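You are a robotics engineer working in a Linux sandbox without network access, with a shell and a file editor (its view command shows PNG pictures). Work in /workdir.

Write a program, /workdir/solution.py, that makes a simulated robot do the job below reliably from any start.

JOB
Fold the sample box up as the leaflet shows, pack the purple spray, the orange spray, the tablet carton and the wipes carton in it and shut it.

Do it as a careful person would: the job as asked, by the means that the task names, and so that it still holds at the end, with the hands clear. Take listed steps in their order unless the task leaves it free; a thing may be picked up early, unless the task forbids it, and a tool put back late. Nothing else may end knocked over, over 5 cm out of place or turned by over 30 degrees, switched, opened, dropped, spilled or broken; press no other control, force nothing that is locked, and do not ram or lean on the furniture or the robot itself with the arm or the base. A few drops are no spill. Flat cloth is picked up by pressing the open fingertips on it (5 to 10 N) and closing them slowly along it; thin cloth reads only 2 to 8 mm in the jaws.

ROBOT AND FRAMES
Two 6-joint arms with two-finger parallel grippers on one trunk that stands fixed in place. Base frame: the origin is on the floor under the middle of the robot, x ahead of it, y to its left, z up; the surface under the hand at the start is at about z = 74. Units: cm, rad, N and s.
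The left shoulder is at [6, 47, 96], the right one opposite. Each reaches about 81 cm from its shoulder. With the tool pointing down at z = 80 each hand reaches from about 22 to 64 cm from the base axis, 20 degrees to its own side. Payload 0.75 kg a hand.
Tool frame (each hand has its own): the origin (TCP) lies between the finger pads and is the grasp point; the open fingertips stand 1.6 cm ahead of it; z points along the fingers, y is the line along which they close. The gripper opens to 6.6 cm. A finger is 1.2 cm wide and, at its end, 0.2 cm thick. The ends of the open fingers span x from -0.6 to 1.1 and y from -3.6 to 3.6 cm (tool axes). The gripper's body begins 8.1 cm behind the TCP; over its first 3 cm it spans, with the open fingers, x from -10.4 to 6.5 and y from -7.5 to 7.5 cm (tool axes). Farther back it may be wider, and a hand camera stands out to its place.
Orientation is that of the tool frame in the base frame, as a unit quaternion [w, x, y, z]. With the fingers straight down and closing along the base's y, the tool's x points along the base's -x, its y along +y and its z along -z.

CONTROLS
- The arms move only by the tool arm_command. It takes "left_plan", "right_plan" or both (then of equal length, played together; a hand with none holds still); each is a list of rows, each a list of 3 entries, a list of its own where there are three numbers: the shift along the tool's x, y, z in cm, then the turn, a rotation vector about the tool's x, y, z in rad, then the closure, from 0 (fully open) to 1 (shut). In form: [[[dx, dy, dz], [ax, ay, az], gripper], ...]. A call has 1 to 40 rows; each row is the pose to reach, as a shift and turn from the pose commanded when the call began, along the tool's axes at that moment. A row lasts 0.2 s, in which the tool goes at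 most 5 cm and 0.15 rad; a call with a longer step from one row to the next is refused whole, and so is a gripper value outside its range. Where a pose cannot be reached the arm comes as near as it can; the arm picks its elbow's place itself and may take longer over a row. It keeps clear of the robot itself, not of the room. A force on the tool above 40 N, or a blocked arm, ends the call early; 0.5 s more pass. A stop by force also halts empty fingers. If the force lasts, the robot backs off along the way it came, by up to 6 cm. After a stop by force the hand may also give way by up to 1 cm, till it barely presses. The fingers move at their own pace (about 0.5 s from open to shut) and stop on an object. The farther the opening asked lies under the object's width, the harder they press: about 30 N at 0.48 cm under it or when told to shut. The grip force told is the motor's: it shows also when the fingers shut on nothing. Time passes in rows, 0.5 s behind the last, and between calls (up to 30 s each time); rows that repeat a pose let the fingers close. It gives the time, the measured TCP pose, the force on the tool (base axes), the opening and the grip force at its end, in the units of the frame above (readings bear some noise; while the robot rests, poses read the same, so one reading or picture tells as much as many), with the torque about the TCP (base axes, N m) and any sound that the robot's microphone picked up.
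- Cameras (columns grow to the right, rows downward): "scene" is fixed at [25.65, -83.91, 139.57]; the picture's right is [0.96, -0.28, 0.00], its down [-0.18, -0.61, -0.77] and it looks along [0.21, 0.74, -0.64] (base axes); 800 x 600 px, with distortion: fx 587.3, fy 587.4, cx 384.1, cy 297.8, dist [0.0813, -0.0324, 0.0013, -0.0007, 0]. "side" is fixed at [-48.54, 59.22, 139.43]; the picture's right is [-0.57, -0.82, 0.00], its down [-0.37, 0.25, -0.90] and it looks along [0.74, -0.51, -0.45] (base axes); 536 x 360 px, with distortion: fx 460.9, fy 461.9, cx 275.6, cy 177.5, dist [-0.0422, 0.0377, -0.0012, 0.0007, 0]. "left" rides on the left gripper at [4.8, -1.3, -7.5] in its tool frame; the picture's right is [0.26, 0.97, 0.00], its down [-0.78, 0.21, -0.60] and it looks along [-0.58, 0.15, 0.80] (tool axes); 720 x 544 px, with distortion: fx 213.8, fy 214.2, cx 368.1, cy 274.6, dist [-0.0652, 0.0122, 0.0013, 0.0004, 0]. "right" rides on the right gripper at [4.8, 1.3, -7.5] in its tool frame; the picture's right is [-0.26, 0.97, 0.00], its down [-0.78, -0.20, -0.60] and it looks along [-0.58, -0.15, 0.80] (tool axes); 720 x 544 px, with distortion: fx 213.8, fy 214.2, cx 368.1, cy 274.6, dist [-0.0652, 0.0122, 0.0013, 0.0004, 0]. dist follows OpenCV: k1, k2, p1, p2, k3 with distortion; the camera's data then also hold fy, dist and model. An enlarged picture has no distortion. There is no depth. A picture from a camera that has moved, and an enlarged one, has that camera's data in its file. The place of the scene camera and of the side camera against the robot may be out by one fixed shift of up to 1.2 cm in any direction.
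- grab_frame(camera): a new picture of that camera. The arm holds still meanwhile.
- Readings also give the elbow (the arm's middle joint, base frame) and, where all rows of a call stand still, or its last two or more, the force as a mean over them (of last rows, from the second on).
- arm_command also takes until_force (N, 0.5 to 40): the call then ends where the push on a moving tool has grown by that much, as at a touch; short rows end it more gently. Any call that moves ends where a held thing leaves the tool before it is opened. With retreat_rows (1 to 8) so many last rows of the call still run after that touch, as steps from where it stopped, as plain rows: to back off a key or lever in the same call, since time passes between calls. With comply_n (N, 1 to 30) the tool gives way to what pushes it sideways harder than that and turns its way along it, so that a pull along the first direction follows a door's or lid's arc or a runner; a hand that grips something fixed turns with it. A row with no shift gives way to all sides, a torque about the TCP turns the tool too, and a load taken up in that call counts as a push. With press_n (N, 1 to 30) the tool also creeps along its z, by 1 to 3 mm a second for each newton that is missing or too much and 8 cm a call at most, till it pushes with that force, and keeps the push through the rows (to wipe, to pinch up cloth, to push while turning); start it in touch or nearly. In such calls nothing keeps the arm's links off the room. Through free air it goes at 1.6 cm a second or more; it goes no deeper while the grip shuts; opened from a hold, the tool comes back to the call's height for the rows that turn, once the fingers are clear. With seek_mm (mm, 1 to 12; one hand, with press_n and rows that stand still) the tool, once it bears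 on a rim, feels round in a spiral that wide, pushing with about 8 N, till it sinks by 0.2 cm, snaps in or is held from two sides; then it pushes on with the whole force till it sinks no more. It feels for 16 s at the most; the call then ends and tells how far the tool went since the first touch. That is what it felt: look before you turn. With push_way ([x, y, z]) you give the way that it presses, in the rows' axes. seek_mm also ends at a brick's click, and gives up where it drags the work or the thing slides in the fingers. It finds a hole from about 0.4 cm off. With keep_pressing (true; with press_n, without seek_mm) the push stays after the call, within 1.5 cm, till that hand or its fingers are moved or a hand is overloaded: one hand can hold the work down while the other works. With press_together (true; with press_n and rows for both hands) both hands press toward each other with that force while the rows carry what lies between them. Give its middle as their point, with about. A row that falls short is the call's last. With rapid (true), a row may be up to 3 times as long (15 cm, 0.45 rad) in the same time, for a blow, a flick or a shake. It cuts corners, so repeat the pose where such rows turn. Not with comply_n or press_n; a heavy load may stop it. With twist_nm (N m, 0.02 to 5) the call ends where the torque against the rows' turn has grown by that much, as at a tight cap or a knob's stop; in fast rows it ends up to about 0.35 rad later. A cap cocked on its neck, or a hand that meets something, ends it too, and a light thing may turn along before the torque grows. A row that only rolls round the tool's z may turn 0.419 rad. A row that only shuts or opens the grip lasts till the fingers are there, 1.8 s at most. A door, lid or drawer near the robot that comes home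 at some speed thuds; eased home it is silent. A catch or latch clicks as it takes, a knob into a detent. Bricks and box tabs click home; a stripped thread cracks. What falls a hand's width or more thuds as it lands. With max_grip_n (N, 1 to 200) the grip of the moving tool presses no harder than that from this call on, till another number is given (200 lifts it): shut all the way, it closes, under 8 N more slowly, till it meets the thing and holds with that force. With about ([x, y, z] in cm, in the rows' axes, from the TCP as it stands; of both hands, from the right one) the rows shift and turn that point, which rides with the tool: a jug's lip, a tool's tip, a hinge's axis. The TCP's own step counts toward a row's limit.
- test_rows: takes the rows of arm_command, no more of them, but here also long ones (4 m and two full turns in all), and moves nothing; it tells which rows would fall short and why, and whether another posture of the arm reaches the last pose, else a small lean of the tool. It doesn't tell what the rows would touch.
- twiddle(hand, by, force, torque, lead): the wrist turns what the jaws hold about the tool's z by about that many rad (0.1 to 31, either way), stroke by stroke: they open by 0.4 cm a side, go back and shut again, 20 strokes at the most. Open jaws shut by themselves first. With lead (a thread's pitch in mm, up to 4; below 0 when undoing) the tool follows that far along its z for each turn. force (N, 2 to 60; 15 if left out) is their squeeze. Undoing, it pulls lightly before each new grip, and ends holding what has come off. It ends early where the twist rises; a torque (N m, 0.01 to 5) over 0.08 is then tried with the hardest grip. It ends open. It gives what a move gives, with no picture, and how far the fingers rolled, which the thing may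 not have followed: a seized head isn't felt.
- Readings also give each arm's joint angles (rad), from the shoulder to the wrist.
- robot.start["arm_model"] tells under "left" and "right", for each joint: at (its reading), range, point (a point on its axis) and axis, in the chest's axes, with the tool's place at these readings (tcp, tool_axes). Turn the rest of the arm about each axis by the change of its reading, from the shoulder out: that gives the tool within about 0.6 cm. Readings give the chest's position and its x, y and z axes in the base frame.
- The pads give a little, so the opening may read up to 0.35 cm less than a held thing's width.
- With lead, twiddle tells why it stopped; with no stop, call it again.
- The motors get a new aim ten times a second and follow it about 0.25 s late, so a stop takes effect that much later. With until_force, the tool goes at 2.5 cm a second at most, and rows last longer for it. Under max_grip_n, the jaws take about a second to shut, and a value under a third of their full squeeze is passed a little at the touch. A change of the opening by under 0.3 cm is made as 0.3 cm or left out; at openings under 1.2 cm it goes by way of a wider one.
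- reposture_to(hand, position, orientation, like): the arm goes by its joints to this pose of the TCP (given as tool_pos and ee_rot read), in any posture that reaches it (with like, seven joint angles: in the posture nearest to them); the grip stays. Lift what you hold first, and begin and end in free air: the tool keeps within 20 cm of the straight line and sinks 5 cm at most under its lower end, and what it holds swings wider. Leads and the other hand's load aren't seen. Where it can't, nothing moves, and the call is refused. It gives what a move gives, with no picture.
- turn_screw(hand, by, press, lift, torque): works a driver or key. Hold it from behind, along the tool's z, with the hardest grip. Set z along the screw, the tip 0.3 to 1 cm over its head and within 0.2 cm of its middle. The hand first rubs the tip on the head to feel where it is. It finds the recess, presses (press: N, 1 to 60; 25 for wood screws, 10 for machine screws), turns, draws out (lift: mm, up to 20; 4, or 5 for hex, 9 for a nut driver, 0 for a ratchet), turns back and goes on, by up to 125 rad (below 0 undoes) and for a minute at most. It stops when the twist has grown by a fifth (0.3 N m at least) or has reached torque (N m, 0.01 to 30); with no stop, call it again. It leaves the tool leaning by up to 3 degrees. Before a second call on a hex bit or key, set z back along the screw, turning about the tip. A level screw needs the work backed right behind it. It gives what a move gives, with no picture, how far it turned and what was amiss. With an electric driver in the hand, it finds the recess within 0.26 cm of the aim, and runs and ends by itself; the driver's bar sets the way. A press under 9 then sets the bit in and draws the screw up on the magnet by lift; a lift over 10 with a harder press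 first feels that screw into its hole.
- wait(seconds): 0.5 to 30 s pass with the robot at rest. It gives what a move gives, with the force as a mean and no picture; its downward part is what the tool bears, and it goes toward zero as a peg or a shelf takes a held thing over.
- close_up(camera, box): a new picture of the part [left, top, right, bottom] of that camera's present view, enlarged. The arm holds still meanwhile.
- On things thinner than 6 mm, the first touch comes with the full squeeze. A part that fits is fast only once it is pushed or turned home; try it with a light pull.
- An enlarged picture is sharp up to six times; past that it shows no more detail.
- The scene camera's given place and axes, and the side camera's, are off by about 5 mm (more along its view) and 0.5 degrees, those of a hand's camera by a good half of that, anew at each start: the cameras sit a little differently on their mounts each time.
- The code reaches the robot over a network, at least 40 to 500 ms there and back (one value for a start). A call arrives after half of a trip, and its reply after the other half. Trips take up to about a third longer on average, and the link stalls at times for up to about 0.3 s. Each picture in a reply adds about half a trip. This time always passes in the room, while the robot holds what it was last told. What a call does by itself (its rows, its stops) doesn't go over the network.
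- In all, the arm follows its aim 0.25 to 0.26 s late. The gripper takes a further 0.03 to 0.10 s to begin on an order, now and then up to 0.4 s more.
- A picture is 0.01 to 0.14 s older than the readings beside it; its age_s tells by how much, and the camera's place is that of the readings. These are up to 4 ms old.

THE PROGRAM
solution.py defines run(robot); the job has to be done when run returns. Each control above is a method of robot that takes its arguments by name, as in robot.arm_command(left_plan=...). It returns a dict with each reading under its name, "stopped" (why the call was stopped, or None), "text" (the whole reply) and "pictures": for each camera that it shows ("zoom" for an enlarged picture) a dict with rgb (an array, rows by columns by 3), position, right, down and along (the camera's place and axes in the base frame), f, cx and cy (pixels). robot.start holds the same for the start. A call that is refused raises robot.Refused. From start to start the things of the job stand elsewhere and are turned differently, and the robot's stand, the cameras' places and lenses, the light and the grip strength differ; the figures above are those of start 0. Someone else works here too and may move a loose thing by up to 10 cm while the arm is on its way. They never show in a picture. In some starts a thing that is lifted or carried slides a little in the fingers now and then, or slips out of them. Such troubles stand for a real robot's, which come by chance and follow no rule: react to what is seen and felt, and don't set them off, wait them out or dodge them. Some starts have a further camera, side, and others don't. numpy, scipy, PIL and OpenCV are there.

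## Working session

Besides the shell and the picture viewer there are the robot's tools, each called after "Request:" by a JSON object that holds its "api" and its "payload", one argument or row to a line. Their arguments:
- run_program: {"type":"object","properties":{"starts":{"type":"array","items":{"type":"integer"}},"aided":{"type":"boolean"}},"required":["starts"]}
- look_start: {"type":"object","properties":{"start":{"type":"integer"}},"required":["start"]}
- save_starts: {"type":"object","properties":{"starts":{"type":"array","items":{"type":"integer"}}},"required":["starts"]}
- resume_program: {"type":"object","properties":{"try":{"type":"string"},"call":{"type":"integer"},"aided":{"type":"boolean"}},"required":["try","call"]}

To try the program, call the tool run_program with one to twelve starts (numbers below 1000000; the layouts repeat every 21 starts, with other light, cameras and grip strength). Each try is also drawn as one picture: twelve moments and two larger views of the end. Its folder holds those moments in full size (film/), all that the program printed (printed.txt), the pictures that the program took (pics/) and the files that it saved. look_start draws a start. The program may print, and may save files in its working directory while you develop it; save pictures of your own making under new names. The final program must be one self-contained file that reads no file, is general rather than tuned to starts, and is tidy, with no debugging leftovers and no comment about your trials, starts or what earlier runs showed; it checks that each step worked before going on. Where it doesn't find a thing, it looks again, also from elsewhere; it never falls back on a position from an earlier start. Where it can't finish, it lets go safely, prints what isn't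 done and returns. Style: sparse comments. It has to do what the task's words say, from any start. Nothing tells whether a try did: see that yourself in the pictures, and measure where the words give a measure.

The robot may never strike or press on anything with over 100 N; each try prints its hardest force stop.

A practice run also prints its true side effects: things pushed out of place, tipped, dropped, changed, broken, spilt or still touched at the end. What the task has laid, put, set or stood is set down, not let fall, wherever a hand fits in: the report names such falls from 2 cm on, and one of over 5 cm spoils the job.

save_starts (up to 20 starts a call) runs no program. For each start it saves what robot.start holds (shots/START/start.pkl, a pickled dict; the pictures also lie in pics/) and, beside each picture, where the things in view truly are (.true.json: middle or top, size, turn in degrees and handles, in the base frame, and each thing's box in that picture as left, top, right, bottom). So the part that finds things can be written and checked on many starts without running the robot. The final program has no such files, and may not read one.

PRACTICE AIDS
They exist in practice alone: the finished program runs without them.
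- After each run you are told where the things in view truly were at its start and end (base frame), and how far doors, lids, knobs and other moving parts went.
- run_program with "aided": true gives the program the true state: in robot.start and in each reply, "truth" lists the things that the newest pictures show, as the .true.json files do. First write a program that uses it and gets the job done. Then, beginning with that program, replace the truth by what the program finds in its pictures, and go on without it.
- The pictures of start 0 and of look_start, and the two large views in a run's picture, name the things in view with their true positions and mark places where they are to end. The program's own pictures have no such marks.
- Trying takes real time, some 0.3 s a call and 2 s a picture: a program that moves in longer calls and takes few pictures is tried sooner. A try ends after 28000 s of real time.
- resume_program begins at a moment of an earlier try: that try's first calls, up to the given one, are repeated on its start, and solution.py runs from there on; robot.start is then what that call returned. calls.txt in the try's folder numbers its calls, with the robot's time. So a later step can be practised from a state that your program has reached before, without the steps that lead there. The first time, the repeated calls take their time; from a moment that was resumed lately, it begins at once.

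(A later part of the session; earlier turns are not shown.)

```bash
cd /workdir; cat src/g_moves.py
```

```text
# ---------------------------------------------------------------- the moves that fold card

PIN_FORCE, HOLD_FORCE, MOST_TILT = 22.0, 18.0, 46.0
YIELD, SET, MOST_BENT = 15.0, 0.62, 171.0
FRONT_CHAIN = ['front', 'rim', 'inner']
LOCKED = {'front': 90.0, 'rim': 79.0, 'inner': 100.0}


def rest_of(bent):
    """Where a crease comes to rest after it has been bent that far."""
    return SET * max(bent - YIELD, 0)


class Section:
    """A cut across a chain of parallel creases: s runs outward from the first one, h up from the table."""

    def __init__(self, chain, along, lean, side):
        self.chain, self.along, self.lean, self.side = chain, along, lean, side
        panel = PANELS[chain[0]]
        self.out = panel.out
        self.axis = np.cross(self.out, UP)
        self.foot = panel.hinge * [1, 1, 0] + self.axis * along
        last = PANEL_POINTS[chain[-1]] - self.foot
        self.lengths = np.diff([(PANELS[name].hinge - self.foot) @ self.out for name in chain]
                               + [(last[np.abs(last @ self.axis) < 0.8] @ self.out).max()])

    def faces(self, angles):
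        """Points (panel, face, place along it, s and h) on the outer and the inner face of each panel."""
        a = np.cumsum([angles[name] for name in self.chain])
        ways, normals = np.column_stack([cosd(a), sind(a)]), np.column_stack([-sind(a), cosd(a)])
        spans = ways * self.lengths[:, None]
        middles = (np.cumsum(spans, 0) - spans + [0, CARD / 2])[:, None] + np.linspace(0, 1, 49)[:, None] * spans[:, None]
        return np.stack([middles + normals[:, None] * face for face in (-CARD / 2, CARD / 2)], 1)

    def place(self, tip, tilt, w, force=0.0, finger=-1):
        """The pose with the inner (-1) or the outer (1) fingertip at tip."""
        R = about(self.axis, tilt) @ about(self.out, self.lean) @ frame(-UP, self.out * self.side)
        return tip_pose(self.foot + self.out * tip[0] + UP * tip[1], R, w, finger * self.side, -UP * force)

    @staticmethod
    def reach(points, tip, tilt):
        """How far points are from the inner fingertip along the jaws and up the finger."""
        s, h = (np.reshape(points, (-1, 2)) - tip).T
        return s * cosd(tilt) + h * sind(tilt), h * cosd(tilt) - s * sind(tilt)

    def width(self, points, tip, tilt):
        """The opening at which the outer finger touches."""
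        across, up = self.reach(points, tip, tilt)
        return (across - TIP_THICK - FACE_LEAN * np.maximum(up, 0))[up > -0.05].max(initial=0)


class Stroke(Section):
    """One finger pins the panel beside a crease; the other takes the flap's edge and the hand rolls over the pin."""
    LEVEL, SPAN = -1.6, OPEN + 2 * TIP_THICK

    def __init__(self, box, chain, goal, along, lean=0, side=1):
        super().__init__(chain, along, lean, side)
        self.name, self.start = chain[0], box.angles[chain[0]]
        faces = self.faces(box.angles)
        self.flat, self.extra, self.askew = self.start < 7, 0.0, 0.0
        self.pin = np.array([max(faces[..., 0].max() + (0.1 if self.flat else 0.8) - OPEN - TIP_THICK, 0.45 - self.lengths[0]), CARD])
        self.course = self.plan_course(max(goal, self.start + 2.0))
        self.bent = self.course[-1][0]

    def plan_course(self, goal):
        """(fold, tilt, opening) such that the edge never has to slide up the finger."""
        depth = self.reach(self.faces({self.name: self.start})[0, 0, -1], self.pin, self.LEVEL)[1][0]
        course, tilt = [], self.LEVEL
        for angle in np.linspace(self.start, goal, int((goal - self.start) / 4) + 2):
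            faces = self.faces({self.name: angle})[0]
            span = faces[0, -1] - self.pin
            left = depth * np.interp(angle - self.start, (0, 50), (1, 0.85))
            sticking = np.degrees(np.arctan2(span[1], span[0]) - np.arcsin(min(left / np.hypot(*span), 1)))
            if sticking > (31 if self.flat else 40 + 9 * (angle > 105)):
                break
            tilt = min(max(tilt, sticking, angle - 85), MOST_TILT)
            across, up = self.reach(faces, self.pin, tilt)
            if course and (across + FACE_LEAN * up)[up > 0].min(initial=9) < 0.5:
                break
            course.append((angle, tilt, self.width(faces, self.pin, tilt)))
        return course

    def pose(self, tilt, w, force=0.0, inward=0.0):
        return self.place(self.pin, tilt + self.askew, w)._replace(push=-UP * force - self.out * inward)

    def beside(self, gap, tilt, force=0.0):
        """The outer fingertip is that far from the flat flap's edge; it stands on the table, or else the pin on the card."""
        pin = (self.lengths[0] + gap - OPEN - TIP_THICK, max(CARD, -self.SPAN * sind(tilt)))
        return self.place(pin, tilt + self.askew, OPEN, force)

    def pressed(self, angle, tilt, w, tighter=0.0):
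        """The push is least while the hand rolls far over, where the arm's friction adds most to it."""
        force = np.interp(angle, (70, 110), (PIN_FORCE - 1, 17)) + self.extra
        pose = self.pose(tilt, w, force, np.interp(angle, (20, 90), (3, 1.5)))
        return pose._replace(w=w - tighter)

    def way_out(self, w):
        tilt = self.course[-1][1]
        if self.bent < 100:
            return [self.pose(tilt, min(w + more, OPEN), 12) for more in (0.3, 0.6, 0.9)]
        return [self.pose(tilt, max(w, 4.0), 10), self.pose(min(tilt, 26), OPEN, 6)]

    def option(self, cost, lean, side):
        self.lean, self.side = lean, side
        keys = [(self.start, self.LEVEL, OPEN), self.course[len(self.course) // 2], self.course[-1]]
        return Option(cost, [self.pressed(*key) for key in keys] + self.way_out(self.course[-1][2])[-1:],
                      [{self.name: a} for a in [key[0] for key in keys] + [max(rest_of(self.bent), self.start)]],
                      [self.name, PANELS[self.name].parent], self.foot + self.out * self.pin[0], (self.along, lean, side))


class Prise(Section):
    """The outer finger, leaning back like a ramp, slips under the front flap and lifts it."""
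    TILT, DEPTH, RAMP = -40, 1.6, 54

    def __init__(self, along, lean, side):
        super().__init__(FRONT_CHAIN, along, lean, side)
        self.states = [{'front': a, 'rim': min(a / 2, 12), 'inner': min(a / 2, 12)} for a in np.linspace(7, 58, 13)]
        tips = [np.array([11.2, 0.15]), np.array([9.3, 0.15])]
        for state in self.states:
            steep = max(sum(state.values()), self.RAMP)
            tips.append(self.faces(state)[-1, 0, -1] - self.DEPTH * np.array([cosd(steep), sind(steep)]) + [0.16, -0.13])
        self.poses = [self.place(tip, self.TILT, 5.0, finger=1) for tip in tips]
        self.states = [{}, {}] + self.states

    def option(self, cost, team):
        keys = [0, 1, 8, -1]
        return Option(cost, [self.poses[k] for k in keys], [self.states[k] for k in keys], FRONT_CHAIN, None, self, team=team)


class Roll(Section):
    """The inner finger takes the inner wall over; the outer one follows behind the front wall, at the gap."""
    # front fold, top fold, tilt, depth, gap, least opening, push
    KEYS = [(55, 25, -26, 1.6, -9, 0.3, 6), (86, 34, -24, 1.5, -9, 4.7, 6), (85, 64, -22, 1.3, 0.6, 6.0, 12),
            (84, 95, -16, 1.2, 0.6, 4.7, 13), (86, 122, -4, 1.2, 0.3, 0.3, 14), (89, 150, 5, 1.2, 0, 0.3, 8), (91, 180, 5, 1.2, 0, 0.3, 0)]

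    def __init__(self, box, along, lean, side):
        super().__init__(FRONT_CHAIN, along, lean, side)
        front, top = box.angles['front'], box.angles['rim'] + box.angles['inner']
        if top < 68:
            keys = [(front, top, -26, 1.5, -9, 0.3, 0)] + [key for key in self.KEYS if key[0] + key[1] > front + top + 15]
            self.states = [self.state(front, top)]
            self.poses = [shifted(self.over(*keys[0]), self.out * 1.2)]
        else:
            top = min(top, 140)
            keys = [(86, top, np.interp(top, (68, 122), (-34, -10)), 1.2, 0.2, 0.3, 0)] + [key for key in self.KEYS if key[1] > top + 5]
            self.states = [self.state(a, top) for a in (front, *np.linspace(front, 86, 5))]
            self.poses = [self.behind(state, 1.5 * (k == 0)) for k, state in enumerate(self.states)]
        for f in np.linspace(0, len(keys) - 1, 5 * len(keys) - 4):
            key = [np.interp(f, range(len(keys)), column) for column in zip(*keys)]
            self.poses.append(self.over(*key))
            self.states.append(self.state(*key[:2]))

    @staticmethod
    def state(front, top):
        return {'front': front, 'rim': min(0.75 * top, 90), 'inner': max(0.25 * top, top - 90)}

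    def over(self, front, top, tilt, depth, gap, least, push):
        faces, steep = self.faces(self.state(front, top)), max(front + top, 112 + tilt)
        tip = faces[-1, 0, -1] - depth * np.array([cosd(steep), sind(steep)]) - [TIP_THICK * (steep > 180), 0]
        pose = self.place(tip, tilt, np.clip(self.width(faces, tip, tilt) + gap, least, OPEN))
        return pose._replace(push=push * (UP * cosd(steep) - self.out * sind(steep)))

    def pinch(self, tilt, w=0.0):
        return self.place((-0.35, 1.4), tilt, 0.0)._replace(w=w)

    def behind(self, state, gap):
        """A top that is bent over already gives no hold, so the outer finger raises the wall."""
        steep = max(state['front'], Prise.RAMP)
        tip = self.faces(state)[0, 0, -1] - 1.2 * np.array([cosd(steep), sind(steep)]) + [0.16 + gap, -0.13]
        return self.place(tip, Prise.TILT, OPEN, finger=1)

    def option(self, cost):
        keys = [0, 5, *range(6, len(self.poses), 5)]
        return Option(cost, [self.poses[k] for k in keys], [self.states[k] for k in keys],
                      FRONT_CHAIN + ['fore ear+', 'fore ear-'], None, self)


def lid_state(total):
    back = np.interp(total, (50, 100), (50, 90)) if total > 50 else total
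    return {'back': back, 'lid': total - back}


class Lift:
    """The hand takes a wing, which pivots between the fingertips, and draws the back wall up by it."""

    def __init__(self, box, mark, side, top, tilt):
        self.args, wing, sign = (mark, side, top, tilt), 'wing' + mark, int(mark + '1')
        self.states, self.poses = [], []
        for f in np.linspace(0, 1, 19):
            state = {'back': box.angles['back'] * (1 - f) + top * f, 'lid': box.angles['lid'] * (1 - f) + 3 * f}
            point = box.folded(state).at(wing, [11.3 * sign, -19.8, CARD / 2])
            R = about(-EX, tilt * f - 10 * (1 - f)) @ frame(-UP, EX * side)
            outward = UP * sind(state['back']) - EY * cosd(state['back'])
            self.states.append(state)
            self.poses.append(Pose(point - R @ [TIP_X, 0, TIP_Z], R, 0.0, 2 * outward))

    def option(self, cost):
        keys = [0, 9, 18, 10]
        return Option(cost, [self.poses[k]._replace(w=2.5 * (k in (0, 10))) for k in keys], [self.states[k] for k in keys],
                      ['wing' + self.args[0]], None, self.args, team=self.args[2])


class Push(Section):
    """Shut fingers take the lid over from behind, then back the box while its flap is tucked in."""
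    AJAR = 150

    def __init__(self, box, lean, side, tilt):
        super().__init__(['back', 'lid'], 0, lean, side)
        self.tilt, self.lid = tilt, box.angles['lid']
        self.start = np.clip(box.angles['back'] + self.lid - 9, 13, self.AJAR - 20)
        self.first = shifted(self.pose(self.start), self.out * 3.0)

    def state(self, total):
        lid = max(lid_state(total)['lid'], self.lid)
        return {'back': total - lid, 'lid': lid}

    def pose(self, total, force=0.0):
        tilt = np.interp(total, (50, 110), (self.tilt, -32))
        steep, depth = max(total, 112 + tilt), np.interp(total, (40, 95, 118), (3.8, 3.0, 6.0))
        tip = self.faces(self.state(total))[1, 0, -1] - depth * np.array([cosd(steep), sind(steep)])
        return self.place(tip + [0.2 * sind(steep), 0], tilt, 0.0)._replace(
            push=force * (UP * cosd(total) - self.out * sind(total)))

    def sweep(self, start, end):
        return [self.pose(total, 2) for total in np.linspace(start, end, int((end - start) / 4) + 2)]

    def behind(self, s, h=4.2, force=0.0):
        return self.place((s, h), -32, 0.0)._replace(push=-self.out * force)

    def option(self, cost):
        keys = np.linspace(self.start, self.AJAR, 4).tolist()
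        return Option(cost, [self.first] + [self.pose(a) for a in keys] + [self.behind(0.2)],
                      [{}] + [self.state(a) for a in keys + [self.AJAR]], ['back', 'lid', 'flap'], None, self)


class Tuck(Section):
    """The hand holds the box by its rim, then straddles the lid's edge and steers the flap in behind the front wall."""
    TILT, SPAN, ON_FLAP = -29, 3.5, -30.6

    def __init__(self, box, lean, side, tilt):
        super().__init__(['front'], 0, lean, side)
        self.box, self.tilt, rest = box, tilt, box.angles['flap']
        self.rim = self.place((-0.35, 5.15), tilt, 0.0, HOLD_FORCE, finger=1)
        self.ready = self.place((4.0, 13.0), -40, self.SPAN, finger=1)
        self.catch = [self.pose(Push.AJAR, rest, gap=2.0), self.pose(Push.AJAR, rest), self.pose(Push.AJAR + 2, rest + 4, 2)]
        self.keys = [(Push.AJAR + 2, rest + 4, 2), (155, max(85, rest + 4), 4), (158, 104, 6), (168, 104, 6)]

    def pose(self, total, flap, force=0.0, gap=0.0):
        there = self.box.folded({**lid_state(total), 'flap': flap})
        _, y, h = there.at('flap', [0, self.ON_FLAP, -gap - TIP_THICK])
        return self.place((y - self.foot[1], h), self.TILT, self.SPAN, finger=1)._replace(push=there.frames['flap'][0][:, 2] * force)

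    def on_lid(self, total, force=0.0, gap=0.0):
        _, y, h = self.box.folded(lid_state(total)).at('lid', [0, -25.3, -gap - 0.1])
        return self.place((y - self.foot[1], h), np.interp(total, (168, 171, 180), (self.TILT, -15, 4)), self.SPAN, force)

    def option(self, cost):
        return Option(cost, [self.rim, self.ready, self.catch[0], self.pose(*self.keys[-1]), self.on_lid(180, 10)],
                      [{}] + [lid_state(Push.AJAR)] * 2 + [{**lid_state(total), 'flap': 108} for total in (168, 180)],
                      ['lid', 'flap', 'rim', 'front', 'inner'], None, self)


class Sweep:
    """One finger of the open hand takes an ear round; it begins low, so that the wall stays upright and the ear off the floor."""
    GOAL, TOP = 181.0, 4.7

    def __init__(self, ear, heading, lean, tilt, side):
        self.ear, self.end = ear, np.array([np.sign(PANELS[ear].hinge[0]), PANELS[ear].out[1], 1])
        self.heading, self.slant, self.side = heading, np.tan(np.radians([tilt, lean])), side

    def pose(self, box, angle, gap=0.0):
        heading, w = self.heading + min(angle, 0), np.interp(angle, (0, 60), (OPEN, 4.4))
        across = self.end * [(cosd(heading), sind(heading), 0), (-sind(heading), cosd(heading), 0)]
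        R = frame(-UP - self.slant @ across, across[0] * self.side)
        tip, upper = np.split((FINGER[:8] + EY * w / 2) * [1, self.side, 1] @ R.T, 2)
        there, height = box.folded({self.ear: angle}), np.interp(angle, (25, 110), (1.1, 2.9))
        point, outward = there.at(self.ear, self.end * [9.5 + height, 12.0, 0]), -there.frames[self.ear][0][:, 2]
        p = np.r_[point[:2] - tip.mean(0)[:2], height - tip[:, 2].min()]
        part = np.minimum((self.TOP - p[2] - tip[:, 2]) / (upper - tip)[:, 2], 1)
        shape = p + np.vstack([tip, tip + (upper - tip) * part[:, None], tip + UP * (self.TOP - height) * bool(gap)])
        return Pose(p + outward * (gap - ((shape - point) @ outward).min()), R, w)

    def course(self, box, count):
        """The ear's angles and the hand's poses, from just outside the ear on."""
        angles = np.linspace(box.angles[self.ear], self.GOAL, count)
        return angles, [self.pose(box, angle, 0.9 * (k == 0)) for k, angle in enumerate(angles)]

    def options(self, box, cost):
        (angles, poses), touches = self.course(box, 6), [self.ear, PANELS[self.ear].parent]
        gap = min(finger_gap(shifted(poses[0], UP * height), box.points(touches)) for height in (0, 1.8, 3.6))
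        return [Option(cost, poses, [{self.ear: angle} for angle in angles], touches, None, self)] * bool(gap > 0.6)


def floor_holds(spots, folds=({},)):
    """Ways to press on the box's floor with shut fingers."""
    return [Option((lean / 40) ** 2 + 0.2 * rank, [standing(np.array([*spot, CARD]), R)._replace(push=-UP * HOLD_FORCE)]
                   * len(folds), folds, pin=np.array([*spot, 0.0]))
            for rank, spot in enumerate(spots) for lean, R in attitudes((0, 18, 32, 44))]


def wall_grips(marks, tilt, w=5.0, height=2.0):
    """Ways to take a side wall between the fingers."""
    found = []
    for mark, along, lean, side in itertools.product(marks, (0, -3, 3), LEANS, (1, -1)):
        cut = Section(['side' + mark], along, lean, side)
        R = about(cut.axis, tilt) @ about(cut.out, lean) @ frame(-UP, cut.out * side)
        pose = standing(cut.foot - cut.out * height * sind(tilt) + UP * height, R)._replace(w=w)
        found.append(Option((lean / 30) ** 2, [pose, shifted(pose, UP * 3)], [{}], cut.chain, team=mark))
    return found
```

```bash
cd /workdir; cat src/i_work.py src/j_fold.py
```

```text
# ---------------------------------------------------------------- working on the box

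class Worker:
    """What folding and packing have in common: getting ready, pressing, moving the box and getting over a failed move."""

    def __init__(self, eyes):
        self.eyes, self.plan, self.body = eyes, eyes.plan, eyes.body
        self.chosen, self.worked = (HANDS[1], DOWN), []

    def see(self, hand, expected=()):
        """Look what has become of the creases that have been worked."""
        self.plan.box = self.plan.box.folded(dict(expected))
        self.eyes.look(hand, self.worked)
        self.worked = []

    def prepare(self, make_options, hands=HANDS, make_holds=lambda: None, unsure=()):
        """Choose how to work, move the box if that helps, come over the place and look once more, also at the creases unsure."""
        self.eyes.watch_goods()
        self.plan.barred = []
        for drags_left in range(3, -3, -1):
            choice = self.plan.choose(make_options(), hands, make_holds(), drags_left > 0)
            if choice.place is not self.plan.box:
                self.drag(choice.place)
                continue
            before, self.chosen = self.plan.box, (choice.hand, choice.option.poses[0].R)
            if choice.hold:
                self.plan.come_over(other(choice.hand), choice.hold.poses[0])
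            else:
                self.plan.park(other(choice.hand))
            self.plan.come_over(choice.hand, choice.option.poses[0])
            self.worked = list(unsure)
            self.see(choice.hand)
            if (np.linalg.norm(self.plan.box.origin - before.origin) < 1.0
                    and all(abs(self.plan.box.angles[name] - before.angles[name]) < 8 for name in unsure)):
                self.plan.come_over(choice.hand, choice.option.poses[0])
                if choice.hold:
                    self.plan.come_over(other(choice.hand), choice.hold.poses[0])
                return choice
        raise Trouble('the box does not stay where it is put')

    def attempt(self, action, *args):
        """Do a step; if it goes wrong, get both hands clear and look again."""
        try:
            return action(*args)
        except Trouble as why:
            print(why)
            self.plan.platform += 1.5 * ("robot's body" in str(why))
            self.plan.caution = min(self.plan.caution + 0.7 * ('passed its limit' in str(why)), 4.0)
            self.plan.failed.append(self.chosen)
            for hand in (self.chosen[0], other(self.chosen[0])):
                self.get_clear(hand)
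            self.see(self.chosen[0])

    def until(self, done, action, tries):
        self.plan.failed = []
        for _ in range(tries):
            if done():
                return True
            self.attempt(action)
        return done()

    def get_clear(self, hand):
        """Go back along the way that the hand has come, then up."""
        arm = self.body.arm[hand]
        trail = arm.trail
        for _ in range(4):
            self.body.rezero(hand)
            here = self.body.pose(hand)
            apart = [np.linalg.norm(a.p - here.p) + 10 * angle_between(a, here) for a in trail]
            trail = trail[:np.argmin(apart)] if trail else []
            back = [here] + [a._replace(w=max(a.w, here.w), push=np.multiply(a.push, 0.5)) for a in trail[::-2]]
            try:
                return self.body.move({hand: back + [lifted(back[-1], TABLE + self.plan.clear_height())]})
            except Trouble as why:
                print(why)
            finally:
                arm.trail = []

    def come_down(self, hand, pose, stop=0.8):
        self.body.arm[hand].trail = []
        self.plan.go(hand, [self.plan.hover(pose), shifted(pose, UP * (stop + 1.5)), shifted(pose, UP * stop)], 3.0)

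    def too_high(self, hand):
        """How much higher the fingertips are than they were asked to be."""
        want = self.body.arm[hand].want
        return hand_corners(self.body.pose(hand)._replace(w=want.w))[:, 2].min() - hand_corners(want)[:, 2].min()

    def touch(self, hand, way):
        """Go that way and feel for what is under its end."""
        self.plan.go(hand, [shifted(pose, 0) for pose in way] + [way[-1]._replace(push=-UP * 7)], step=0.5)
        note(f'   miss {hand} {self.too_high(hand):.2f}') #DEBUG
        if self.too_high(hand) > 0.75:
            raise Stopped(f'the {hand} hand has come down on something')
        return self.too_high(hand)

    def feel(self, hand, way):
        """Touch, and shift the hand's next poses to suit."""
        self.plan.nudge[hand] = np.clip(self.touch(hand, way), -0.45, 0.45)

    def press(self, hand, pose, force, wide=None):
        """Press on the card under a pose; the hand may come down more widely open."""
        self.come_down(hand, wide or pose, 0.5 if wide else 0.8)
        self.feel(hand, [shifted(pose, UP * 0.3)] * 2 * bool(wide) + [pose])
        self.plan.go(hand, [pose._replace(push=-UP * force)], step=0.5)
        if self.too_high(hand) < -0.6:
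            raise Stopped(f'there is no card under the {hand} hand')

    def hold_down(self, choice, force=HOLD_FORCE):
        self.press(other(choice.hand), choice.hold.poses[0], force)

    def let_up(self, hand):
        pose = self.body.arm[hand].want
        self.body.arm[hand].trail = []
        self.body.move({hand: [shifted(pose, UP * 0.6), lifted(pose, TABLE + self.plan.clear_height())]}, 3.0)
        self.body.arm[hand].trail = []

    def drag(self, place):
        """Move the box by a raised wall or, as long as there is none, by pressing on its floor."""
        box, walls = self.plan.box, self.plan.raised_walls()
        grips = wall_grips(walls, 0, *(2.6, 2.8) * bool(self.plan.packed)) if walls else [
            Option((lean / 30) ** 2, [standing(UP * CARD, about(UP, spin) @ about(EY, lean) @ DOWN, 5.0)._replace(push=-UP * 9)], [{}])
            for spin, lean in itertools.product(range(0, 360, 45), LEANS)]
        options = [grip._replace(poses=[grip.poses[0], box.local_pose(place.poses(grip.poses)[0])]) for grip in grips]
        choice = self.plan.search(options, HANDS, None, [box], {})[1]
        if not choice:
            return self.plan.barred.append(place)
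        hand, option, *_ = choice
        start, self.chosen = option.poses[0], (hand, option.poses[0].R)
        self.plan.park(other(hand))
        self.plan.come_over(hand, start)
        self.see(hand)
        self.plan.come_over(hand, start)
        end = self.plan.box.local_pose(place.poses([start])[0])
        if walls:
            self.worked = ['side' + option.team] if self.plan.box.angles['front'] < 80 else []
            self.come_down(hand, start)
            self.plan.go(hand, [start] + [start._replace(w=0.0)] * 2 + [end._replace(w=0.0)] * 2 + [end] * 2, 1.5, max_grip_n=200)
        else:
            self.press(hand, start, 9)
            self.plan.go(hand, [end], step=1.0)
        self.plan.box = Box(place.x, place.y, place.yaw, self.plan.box.angles)
        self.let_up(hand)
        self.see(hand)
        note(f' drag {hand} to ({place.x:.1f},{place.y:.1f},{place.yaw:.0f})', ['side+', 'side-']) #DEBUG

    def pushes(self):
        return [Push(self.plan.box, lean, side, tilt).option((lean / 30) ** 2 + (tilt + 55) / 20)
                for lean in LEANS[:7] for side in (1, -1) for tilt in (-55, -45)]

    def tucks(self):
        return [Tuck(self.plan.box, lean, side, tilt).option((lean / 30) ** 2 + abs(tilt + 46) / 10)
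                for lean in LEANS[:7] for side in (1, -1) for tilt in (-46, -54)]

    def place_box(self):
        """Move the box to where it can be both packed and shut."""
        reaches = [Option((lean / 13) ** 2, [standing(np.array([0, -5.7, 0.85]), R)], [{}]) for lean, R in attitudes((0, 12, 24))]
        self.eyes.watch_goods()
        self.plan.barred = []
        for _ in range(4):
            place = self.plan.choose(self.pushes(), ['right'], self.tucks(), besides=reaches).place
            if place is self.plan.box:
                break
            self.drag(place)


# ---------------------------------------------------------------- folding

SIDES, FORE_EARS, REAR_EARS, WINGS = [[name + '+', name + '-'] for name in ('side', 'fore ear', 'rear ear', 'wing')]


class Folder(Worker):
    def angle(self, *names):
        return sum(self.plan.box.angles[name] for name in names)

    @staticmethod
    def ears(side):
        return ['fore ear' + side[-1], 'rear ear' + side[-1]]

    def stroke(self, name, spots, goal):
        """Roll a flap toward the angle goal, as far as one stroke goes."""
        def options():
            strokes = [Stroke(self.plan.box, [name], goal, along) for along in spots]
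            return [stroke.option(0.1 * rank + (lean / (12 if stroke.flat else 30)) ** 2, lean, side)
                    for rank, stroke in enumerate(strokes) for lean in LEANS for side in (1, -1)]

        hand, option, *_ = self.prepare(options)
        stroke, go = Stroke(self.plan.box, [name], goal, *option.args), self.plan.go
        peak = self.plan.peak(hand, self.plan.box.poses([stroke.pressed(*key) for key in stroke.course]))
        stroke.extra = np.clip(33 - self.plan.caution - peak, -5, 6)
        self.worked = [name] + self.ears(name) * bool(name in SIDES and stroke.bent > 135)
        note(f'stroke {hand} {name} {option.args} plan {stroke.bent:.0f} peak {peak:.0f}') #DEBUG
        (self.peel if stroke.flat else self.roll_on)(hand, stroke)
        note(f'  op {self.body.opening(hand)}({stroke.course[-1][2]:.2f}) {self.body.squeeze(hand):.0f}N', [name]) #DEBUG
        self.body.arm[hand].want = self.body.arm[hand].want._replace(w=self.body.opening(hand))
        go(hand, stroke.way_out(self.body.opening(hand)), max_grip_n=200)
        self.let_up(hand)
        self.see(hand, {name: max(rest_of(stroke.bent), stroke.start)})
        if self.angle(name) < min(stroke.start + 3, 7):
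            self.plan.failed.append(self.chosen)
        return stroke.bent

    def level(self, hand, stroke):
        """Touch with one fingertip and then with the other, which tells the hand's true tilt."""
        self.come_down(hand, stroke.beside(0.7, 1.5))
        self.feel(hand, [stroke.beside(0.7, 1.5)])
        miss = self.touch(hand, [shifted(stroke.beside(0.7, tilt), UP * 0.4) for tilt in (1.5, -5.5)] + [stroke.beside(0.7, -5.5)])
        stroke.askew = np.clip(np.degrees(miss / stroke.SPAN), -2.5, 2.5)

    def peel(self, hand, stroke):
        """The outer fingertip slides along the table into the flat flap's edge; the hand rolls once the grip has built up."""
        self.level(hand, stroke)
        stroke.foot = stroke.foot - stroke.out * 0.4
        self.plan.go(hand, [stroke.beside(gap, -4.5, 3) for gap in (1.1, 0, 0)] + [stroke.pressed(0, stroke.LEVEL, OPEN)], step=0.4)
        grip = min(50 / stroke.lengths[0], 0.62 * (PIN_FORCE - 1 + stroke.extra)) + (0, 2, -1.5)[len(self.plan.failed) % 3]
        self.plan.go(hand, [stroke.pressed(*key)._replace(w=stroke.lengths[0] - 0.2) for key in stroke.course[:1] * 9 + stroke.course],
                     max_grip_n=grip)

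    def roll_on(self, hand, stroke):
        """The outer finger comes under the raised flap; the grip is light till the flap stands steeply between the fingers."""
        near = stroke.pose(stroke.LEVEL, stroke.course[0][2] + 0.2)
        self.press(hand, near, PIN_FORCE + stroke.extra, stroke.pose(stroke.LEVEL, OPEN))
        # as the jaws close about their middle, the pin takes the card along
        stroke.foot = stroke.foot + stroke.out * 0.1
        early = [stroke.pressed(*key, 0.6) for key in stroke.course if key[0] - key[1] < 70]
        late = [stroke.pressed(*key, 0.2) for key in stroke.course[len(early):]]
        for poses, grip in ((early[:1] * 7 + early, 5.5), (late, 28)):
            if poses:
                self.plan.go(hand, poses, max_grip_n=grip)

    def raise_flap(self, name, spots, low, high):
        """Bend a crease farther and farther till it rests between low and high degrees."""
        wanted, self.plan.failed, utmost = (low + high) / 2, [], 0
        goal = min(wanted / SET + YIELD, MOST_BENT - 6)
        for _ in range(14):
            if self.angle(name) >= low or utmost == 2:
                break
            if (self.attempt(self.stroke, name, spots, goal) or 0) > goal - 3:
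                utmost += goal == MOST_BENT
                goal = min(goal + (wanted - self.angle(name)) / SET, MOST_BENT)
        if self.angle(name) < low - 15:
            raise Trouble(f'the {name} does not stay up')

    def sweep_ear(self, ear):
        """One hand holds the floor down while the other takes the ear round."""
        def options():
            return [option for heading, lean, tilt, side in itertools.product((0, 15, 30, 45), (14, 24, 34, 42), (0, 12), (1, -1))
                    for option in Sweep(ear, heading, lean, tilt, side).options(self.plan.box, ((lean - 30) / 12) ** 2 + abs(heading - 20) / 30)]

        end = PANELS[ear].out[1]
        spots = [(0, -end * 4), (-np.sign(PANELS[ear].hinge[0]) * 4, -end * 3), (0, -end * 7), (0, 0)]
        choice = self.prepare(options, HANDS, lambda: floor_holds(spots), [ear])
        before, self.worked = self.plan.box, [PANELS[ear].parent, ear]
        angles, poses = choice.option.args.course(before, 22)
        note(f'sweep {choice.hand} {ear} cost {choice.option.cost:.2f} h{choice.option.args.heading} {np.degrees(np.arctan(choice.option.args.slant))}', [ear, PANELS[ear].parent]) #DEBUG
        self.hold_down(choice)
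        self.come_down(choice.hand, poses[0], 0.3)
        self.plan.go(choice.hand, poses, step=1.0)
        note('  bent', self.worked) #DEBUG
        self.plan.go(choice.hand, [pose for pose, angle in zip(poses, angles) if angle > 72][::-1], step=1.5)
        self.let_up(choice.hand)
        self.let_up(other(choice.hand))
        self.see(choice.hand, {ear: 90})
        if np.linalg.norm(self.plan.box.origin - before.origin) > 1.2 or abs(self.plan.box.yaw - before.yaw) > 4:
            raise Stopped(f'the box has slid while the {ear} was folded')
        return True

    def fold_ear(self, ear):
        """An ear that has only caught on the floor looks folded too, so it counts only after a clean sweep."""
        self.plan.failed, sweeps = [], 0
        for _ in range(8):
            if self.attempt(self.sweep_ear, ear):
                sweeps += 1
                if self.angle(ear) > (84, 80, 70)[min(sweeps, 3) - 1]:
                    return
        raise Trouble(f'the {ear} does not stay in')

    def straighten(self, side):
        """Pinch a side wall upright."""
        hand, option, *_ = self.prepare(lambda: wall_grips(side[-1], 3))
        grip, self.worked = option.poses[0], [side] + self.ears(side)
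        note(f'straighten {hand} {side}') #DEBUG
        self.come_down(hand, grip)
        self.plan.go(hand, [grip, grip._replace(w=0.0), grip._replace(w=0.0), grip], max_grip_n=200)
        self.let_up(hand)
        self.see(hand, {side: 89})

    def prise_front(self):
        """One hand lifts the box by a side wall, so that the other gets a finger under the front flap."""
        def options():
            return [Prise(along * sign, lean, side).option((lean / 30) ** 2 + (8 - along) / 3, mark)
                    for mark, sign in (('+', 1), ('-', -1)) for along in (8.0, 2.5) for lean in LEANS[:7] for side in (1, -1)]

        choice = self.prepare(options, HANDS, lambda: wall_grips('+-', 0))
        hand, holder, poses, go = choice.hand, other(choice.hand), choice.option.args.poses, self.plan.go
        self.worked = FRONT_CHAIN + SIDES
        note(f'prise {hand} {choice.hold.team} {choice.option.args.along} {choice.option.args.lean}') #DEBUG
        self.come_down(hand, poses[0])
        go(hand, poses[:1])
        grip = choice.hold.poses[0]
        self.come_down(holder, grip)
        shut = grip._replace(w=0.0)
        go(holder, [grip, shut, shut, shifted(shut, UP * 2.8)], step=1.0, max_grip_n=200)
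        go(hand, poses[1:2], step=0.7)
        go(holder, [shut, shut._replace(push=-UP * 14)], step=1.0)
        note('  down', FRONT_CHAIN + SIDES) #DEBUG
        go(hand, poses[2:], step=1.0)
        note('  up', FRONT_CHAIN + SIDES + FORE_EARS) #DEBUG
        go(hand, poses[-2:4:-1] + [shifted(poses[5], EY * 2.5)], step=1.5)
        self.let_up(hand)
        go(holder, [shut, grip, grip])
        self.let_up(holder)
        self.see(hand, {'front': rest_of(58)})

    def roll_front(self):
        """Take the front wall up and the inner wall over, and press it down till its tabs click."""
        def options():
            return [Roll(self.plan.box, 0, lean, side).option((lean / 30) ** 2) for lean in LEANS for side in (1, -1)]

        choice = self.prepare(options, HANDS, lambda: floor_holds([(0, -3), (0, -5.5), (4, -3), (-4, -3)]))
        hand, chosen, go, self.body.clicks = choice.hand, choice.option.args, self.plan.go, 0
        roll = Roll(self.plan.box, chosen.along, chosen.lean, chosen.side)
        self.worked = FRONT_CHAIN + SIDES
        note(f'roll {hand} {chosen.lean}') #DEBUG
        self.hold_down(choice, PIN_FORCE)
        self.come_down(hand, roll.poses[0])
        for first in range(2, len(roll.poses), 5):
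            go(hand, roll.poses[first:first + 5], step=1.0, max_grip_n=30)
            note(f'  op {self.body.opening(hand)} {self.body.squeeze(hand):.0f}N', FRONT_CHAIN) #DEBUG
        for _ in range(3):
            # rolling the pinch back lifts the tabs off the floor, on which they would jam
            go(hand, [roll.pinch(6)] * 4 + [roll.pinch(tilt) for tilt in (3, 0, -3, -5, -5)], max_grip_n=200)
            note(f'  pinch op {self.body.opening(hand)} {self.body.squeeze(hand):.0f}N', FRONT_CHAIN) #DEBUG
            if self.body.opening(hand) < 1.25:
                break
            go(hand, [roll.pinch(-5, w=2.6)] * 2 + [roll.pinch(6, w=2.6)])
        go(hand, [roll.pinch(0), roll.pinch(4)])
        go(hand, [roll.pinch(4)] * 3, max_grip_n=10)
        for force, depth in ((13, 0), (17, 0.3), (19, 0.7), (19, 1.2)):
            go(hand, [shifted(roll.pinch(4), -UP * depth)._replace(push=-UP * force)] * 2)
            note(f'  seat op {self.body.opening(hand)} clicks {self.body.clicks}', FRONT_CHAIN) #DEBUG
            if self.body.clicks >= 2:
                self.worked = []
                self.plan.box = self.plan.box.folded({**LOCKED, **dict.fromkeys(SIDES + FORE_EARS, 90.0)})
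                break
        go(hand, [shifted(roll.pinch(4, w=2.4), -UP * depth)] * 2, max_grip_n=200)
        self.let_up(hand)
        self.let_up(other(hand))
        self.see(hand, {'front': 50, 'rim': 54, 'inner': 59} if self.worked else {})

    def front_locked(self):
        return self.body.clicks >= 2 and self.angle('front') > 84 and self.angle('rim', 'inner') > 160

    def close_front(self):
        for side in SIDES:
            if self.angle(side) < 86:
                self.attempt(self.straighten, side)
        if self.angle('front') < 12:
            self.prise_front()
        else:
            self.roll_front()

    def lift_lid(self):
        """Bend the back wall's crease, so that it is the first to give when the lid is pushed."""
        def options():
            return [Lift(self.plan.box, mark, side, top, top - less).option(((88 - top) / scale) ** 2 + (top - less) / 30)
                    for mark, side, top, less in itertools.product('+-', (1, -1), (88, 78, 68), (62, 54, 46))]

        def holds():
            return [hold._replace(team=top) for top in (88, 78, 68)
                    for hold in floor_holds([(0, -2), (-5, -1), (5, -1), (-5.5, 2), (5.5, 2)], [{}, {'back': top, 'lid': 5}, {}])]

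        scale = 8 if self.angle('back') < 10 else 2.5
        choice = self.prepare(options, HANDS, holds)
        hand, go = choice.hand, self.plan.go
        lift, self.worked = Lift(self.plan.box, *choice.option.args), ['back', 'lid']
        note(f'lift {hand} {lift.args}') #DEBUG
        self.hold_down(choice)
        grip = shifted(lift.poses[0], 0)
        self.come_down(hand, grip._replace(w=2.5))
        go(hand, [grip._replace(w=2.5)] + [grip] * 5, max_grip_n=12)
        go(hand, lift.poses, step=1.5)
        note(f'  top op {self.body.opening(hand)}', self.worked + WINGS + REAR_EARS) #DEBUG
        loose = shifted(lift.poses[10], 0)._replace(w=2.5)
        go(hand, lift.poses[:9:-1], step=1.5)
        go(hand, [loose, loose, shifted(loose, -loose.R[:, 2] * 4)], step=1.5, max_grip_n=200)
        self.plan.box = self.plan.box.folded({'back': rest_of(lift.args[2]) - 15})
        self.let_up(hand)
        self.let_up(other(hand))
        self.see(hand)

    def push_lid(self):
        """The right hand takes the lid over and then backs the box; the left one tucks the flap in and presses the lid home."""
        choice = self.prepare(self.pushes, ['right'], self.tucks)
        go, chosen, tuck, poses = self.plan.go, choice.option.args, choice.hold.args, self.plan.box.poses
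        push, self.worked = Push(self.plan.box, chosen.lean, chosen.side, chosen.tilt), ['back', 'lid', 'flap']
        note(f'push {chosen.lean} {chosen.tilt} {tuck.lean} {tuck.tilt}', self.worked + WINGS + REAR_EARS) #DEBUG
        self.hold_down(choice)
        self.come_down('right', push.first)
        go('right', push.sweep(push.start, Push.AJAR), step=1.5)
        note('  ajar', self.worked + WINGS) #DEBUG
        go('left', [shifted(tuck.rim, UP * 0.4), shifted(tuck.rim, [0, 3.5, 2.0]), tuck.ready])
        self.plan.nudge['left'] = 0.0
        go('left', tuck.catch, step=1.0)
        go('right', [push.place((-5.0, 12.0), -32, 0.0), push.behind(1.5, 8.0), push.behind(1.5), push.behind(0.3)], step=1.5)
        note('  caught', self.worked) #DEBUG
        trim = np.zeros(3)
        for keys in (tuck.keys[1:3], tuck.keys[3:]):
            way = [tuck.pose(*key) for key in keys]
            for _ in range(3):
                self.body.move({'left': poses([pose._replace(p=pose.p + trim) for pose in way]),
                                'right': poses([push.behind(0.15, force=3.5)])}, step=0.5)
                way = way[-1:]
                short = np.minimum(way[0].p - self.plan.box.local(self.body.pose('left').p), 0) * [0, 1, 1]
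                note(f'  tuck {short}', self.worked) #DEBUG
                if short.min() > -0.25:
                    break
                trim = trim + 0.7 * short
        self.body.move({'left': poses([tuck.on_lid(total, 4) for total in (169, 171, 174)]), 'right': poses([push.behind(0.3)])}, step=0.5)
        note('  rolled', self.worked) #DEBUG
        go('left', [tuck.on_lid(180, 7)], step=1.0)
        go('left', [tuck.on_lid(182, 12)] * 2)
        note('  pressed', self.worked + WINGS) #DEBUG
        go('right', [push.behind(2.0), push.behind(4.0, 14.0)])
        go('left', [tuck.on_lid(180), tuck.on_lid(180, gap=7)], step=1.0)
        self.plan.box = self.plan.box.folded({**lid_state(180), 'flap': 86})
        for hand in HANDS:
            self.plan.park(hand)
        self.body.read(self.body.robot.wait(seconds=10))
        self.worked = ['lid']
        self.see('left')

    def fold(self):
        """The leaflet's steps up to the open box."""
        for side in SIDES:
            self.raise_flap(side, (0, 3, -3, 5.5, -5.5), 87, 101)
        for ear in FORE_EARS + REAR_EARS:
            self.fold_ear(ear)
        if not self.until(self.front_locked, self.close_front, 8):
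            raise Trouble('the front wall does not lock')
        for wing in WINGS:
            self.raise_flap(wing, (0, 2, -2), 86, 98)
        # a flap that springs back this far rubs on the front wall, which is what keeps the lid shut
        self.raise_flap('flap', (0, 3, -3), 54, 68)
        self.until(lambda: self.angle('back', 'lid') > 20, self.lift_lid, 4)
        if self.angle('back', 'lid') < 15:
            raise Trouble('the back wall does not stay up')

    def shut(self):
        if not self.until(lambda: self.angle('back', 'lid') > 175, self.push_lid, 5):
            raise Trouble('the lid does not stay shut')
```

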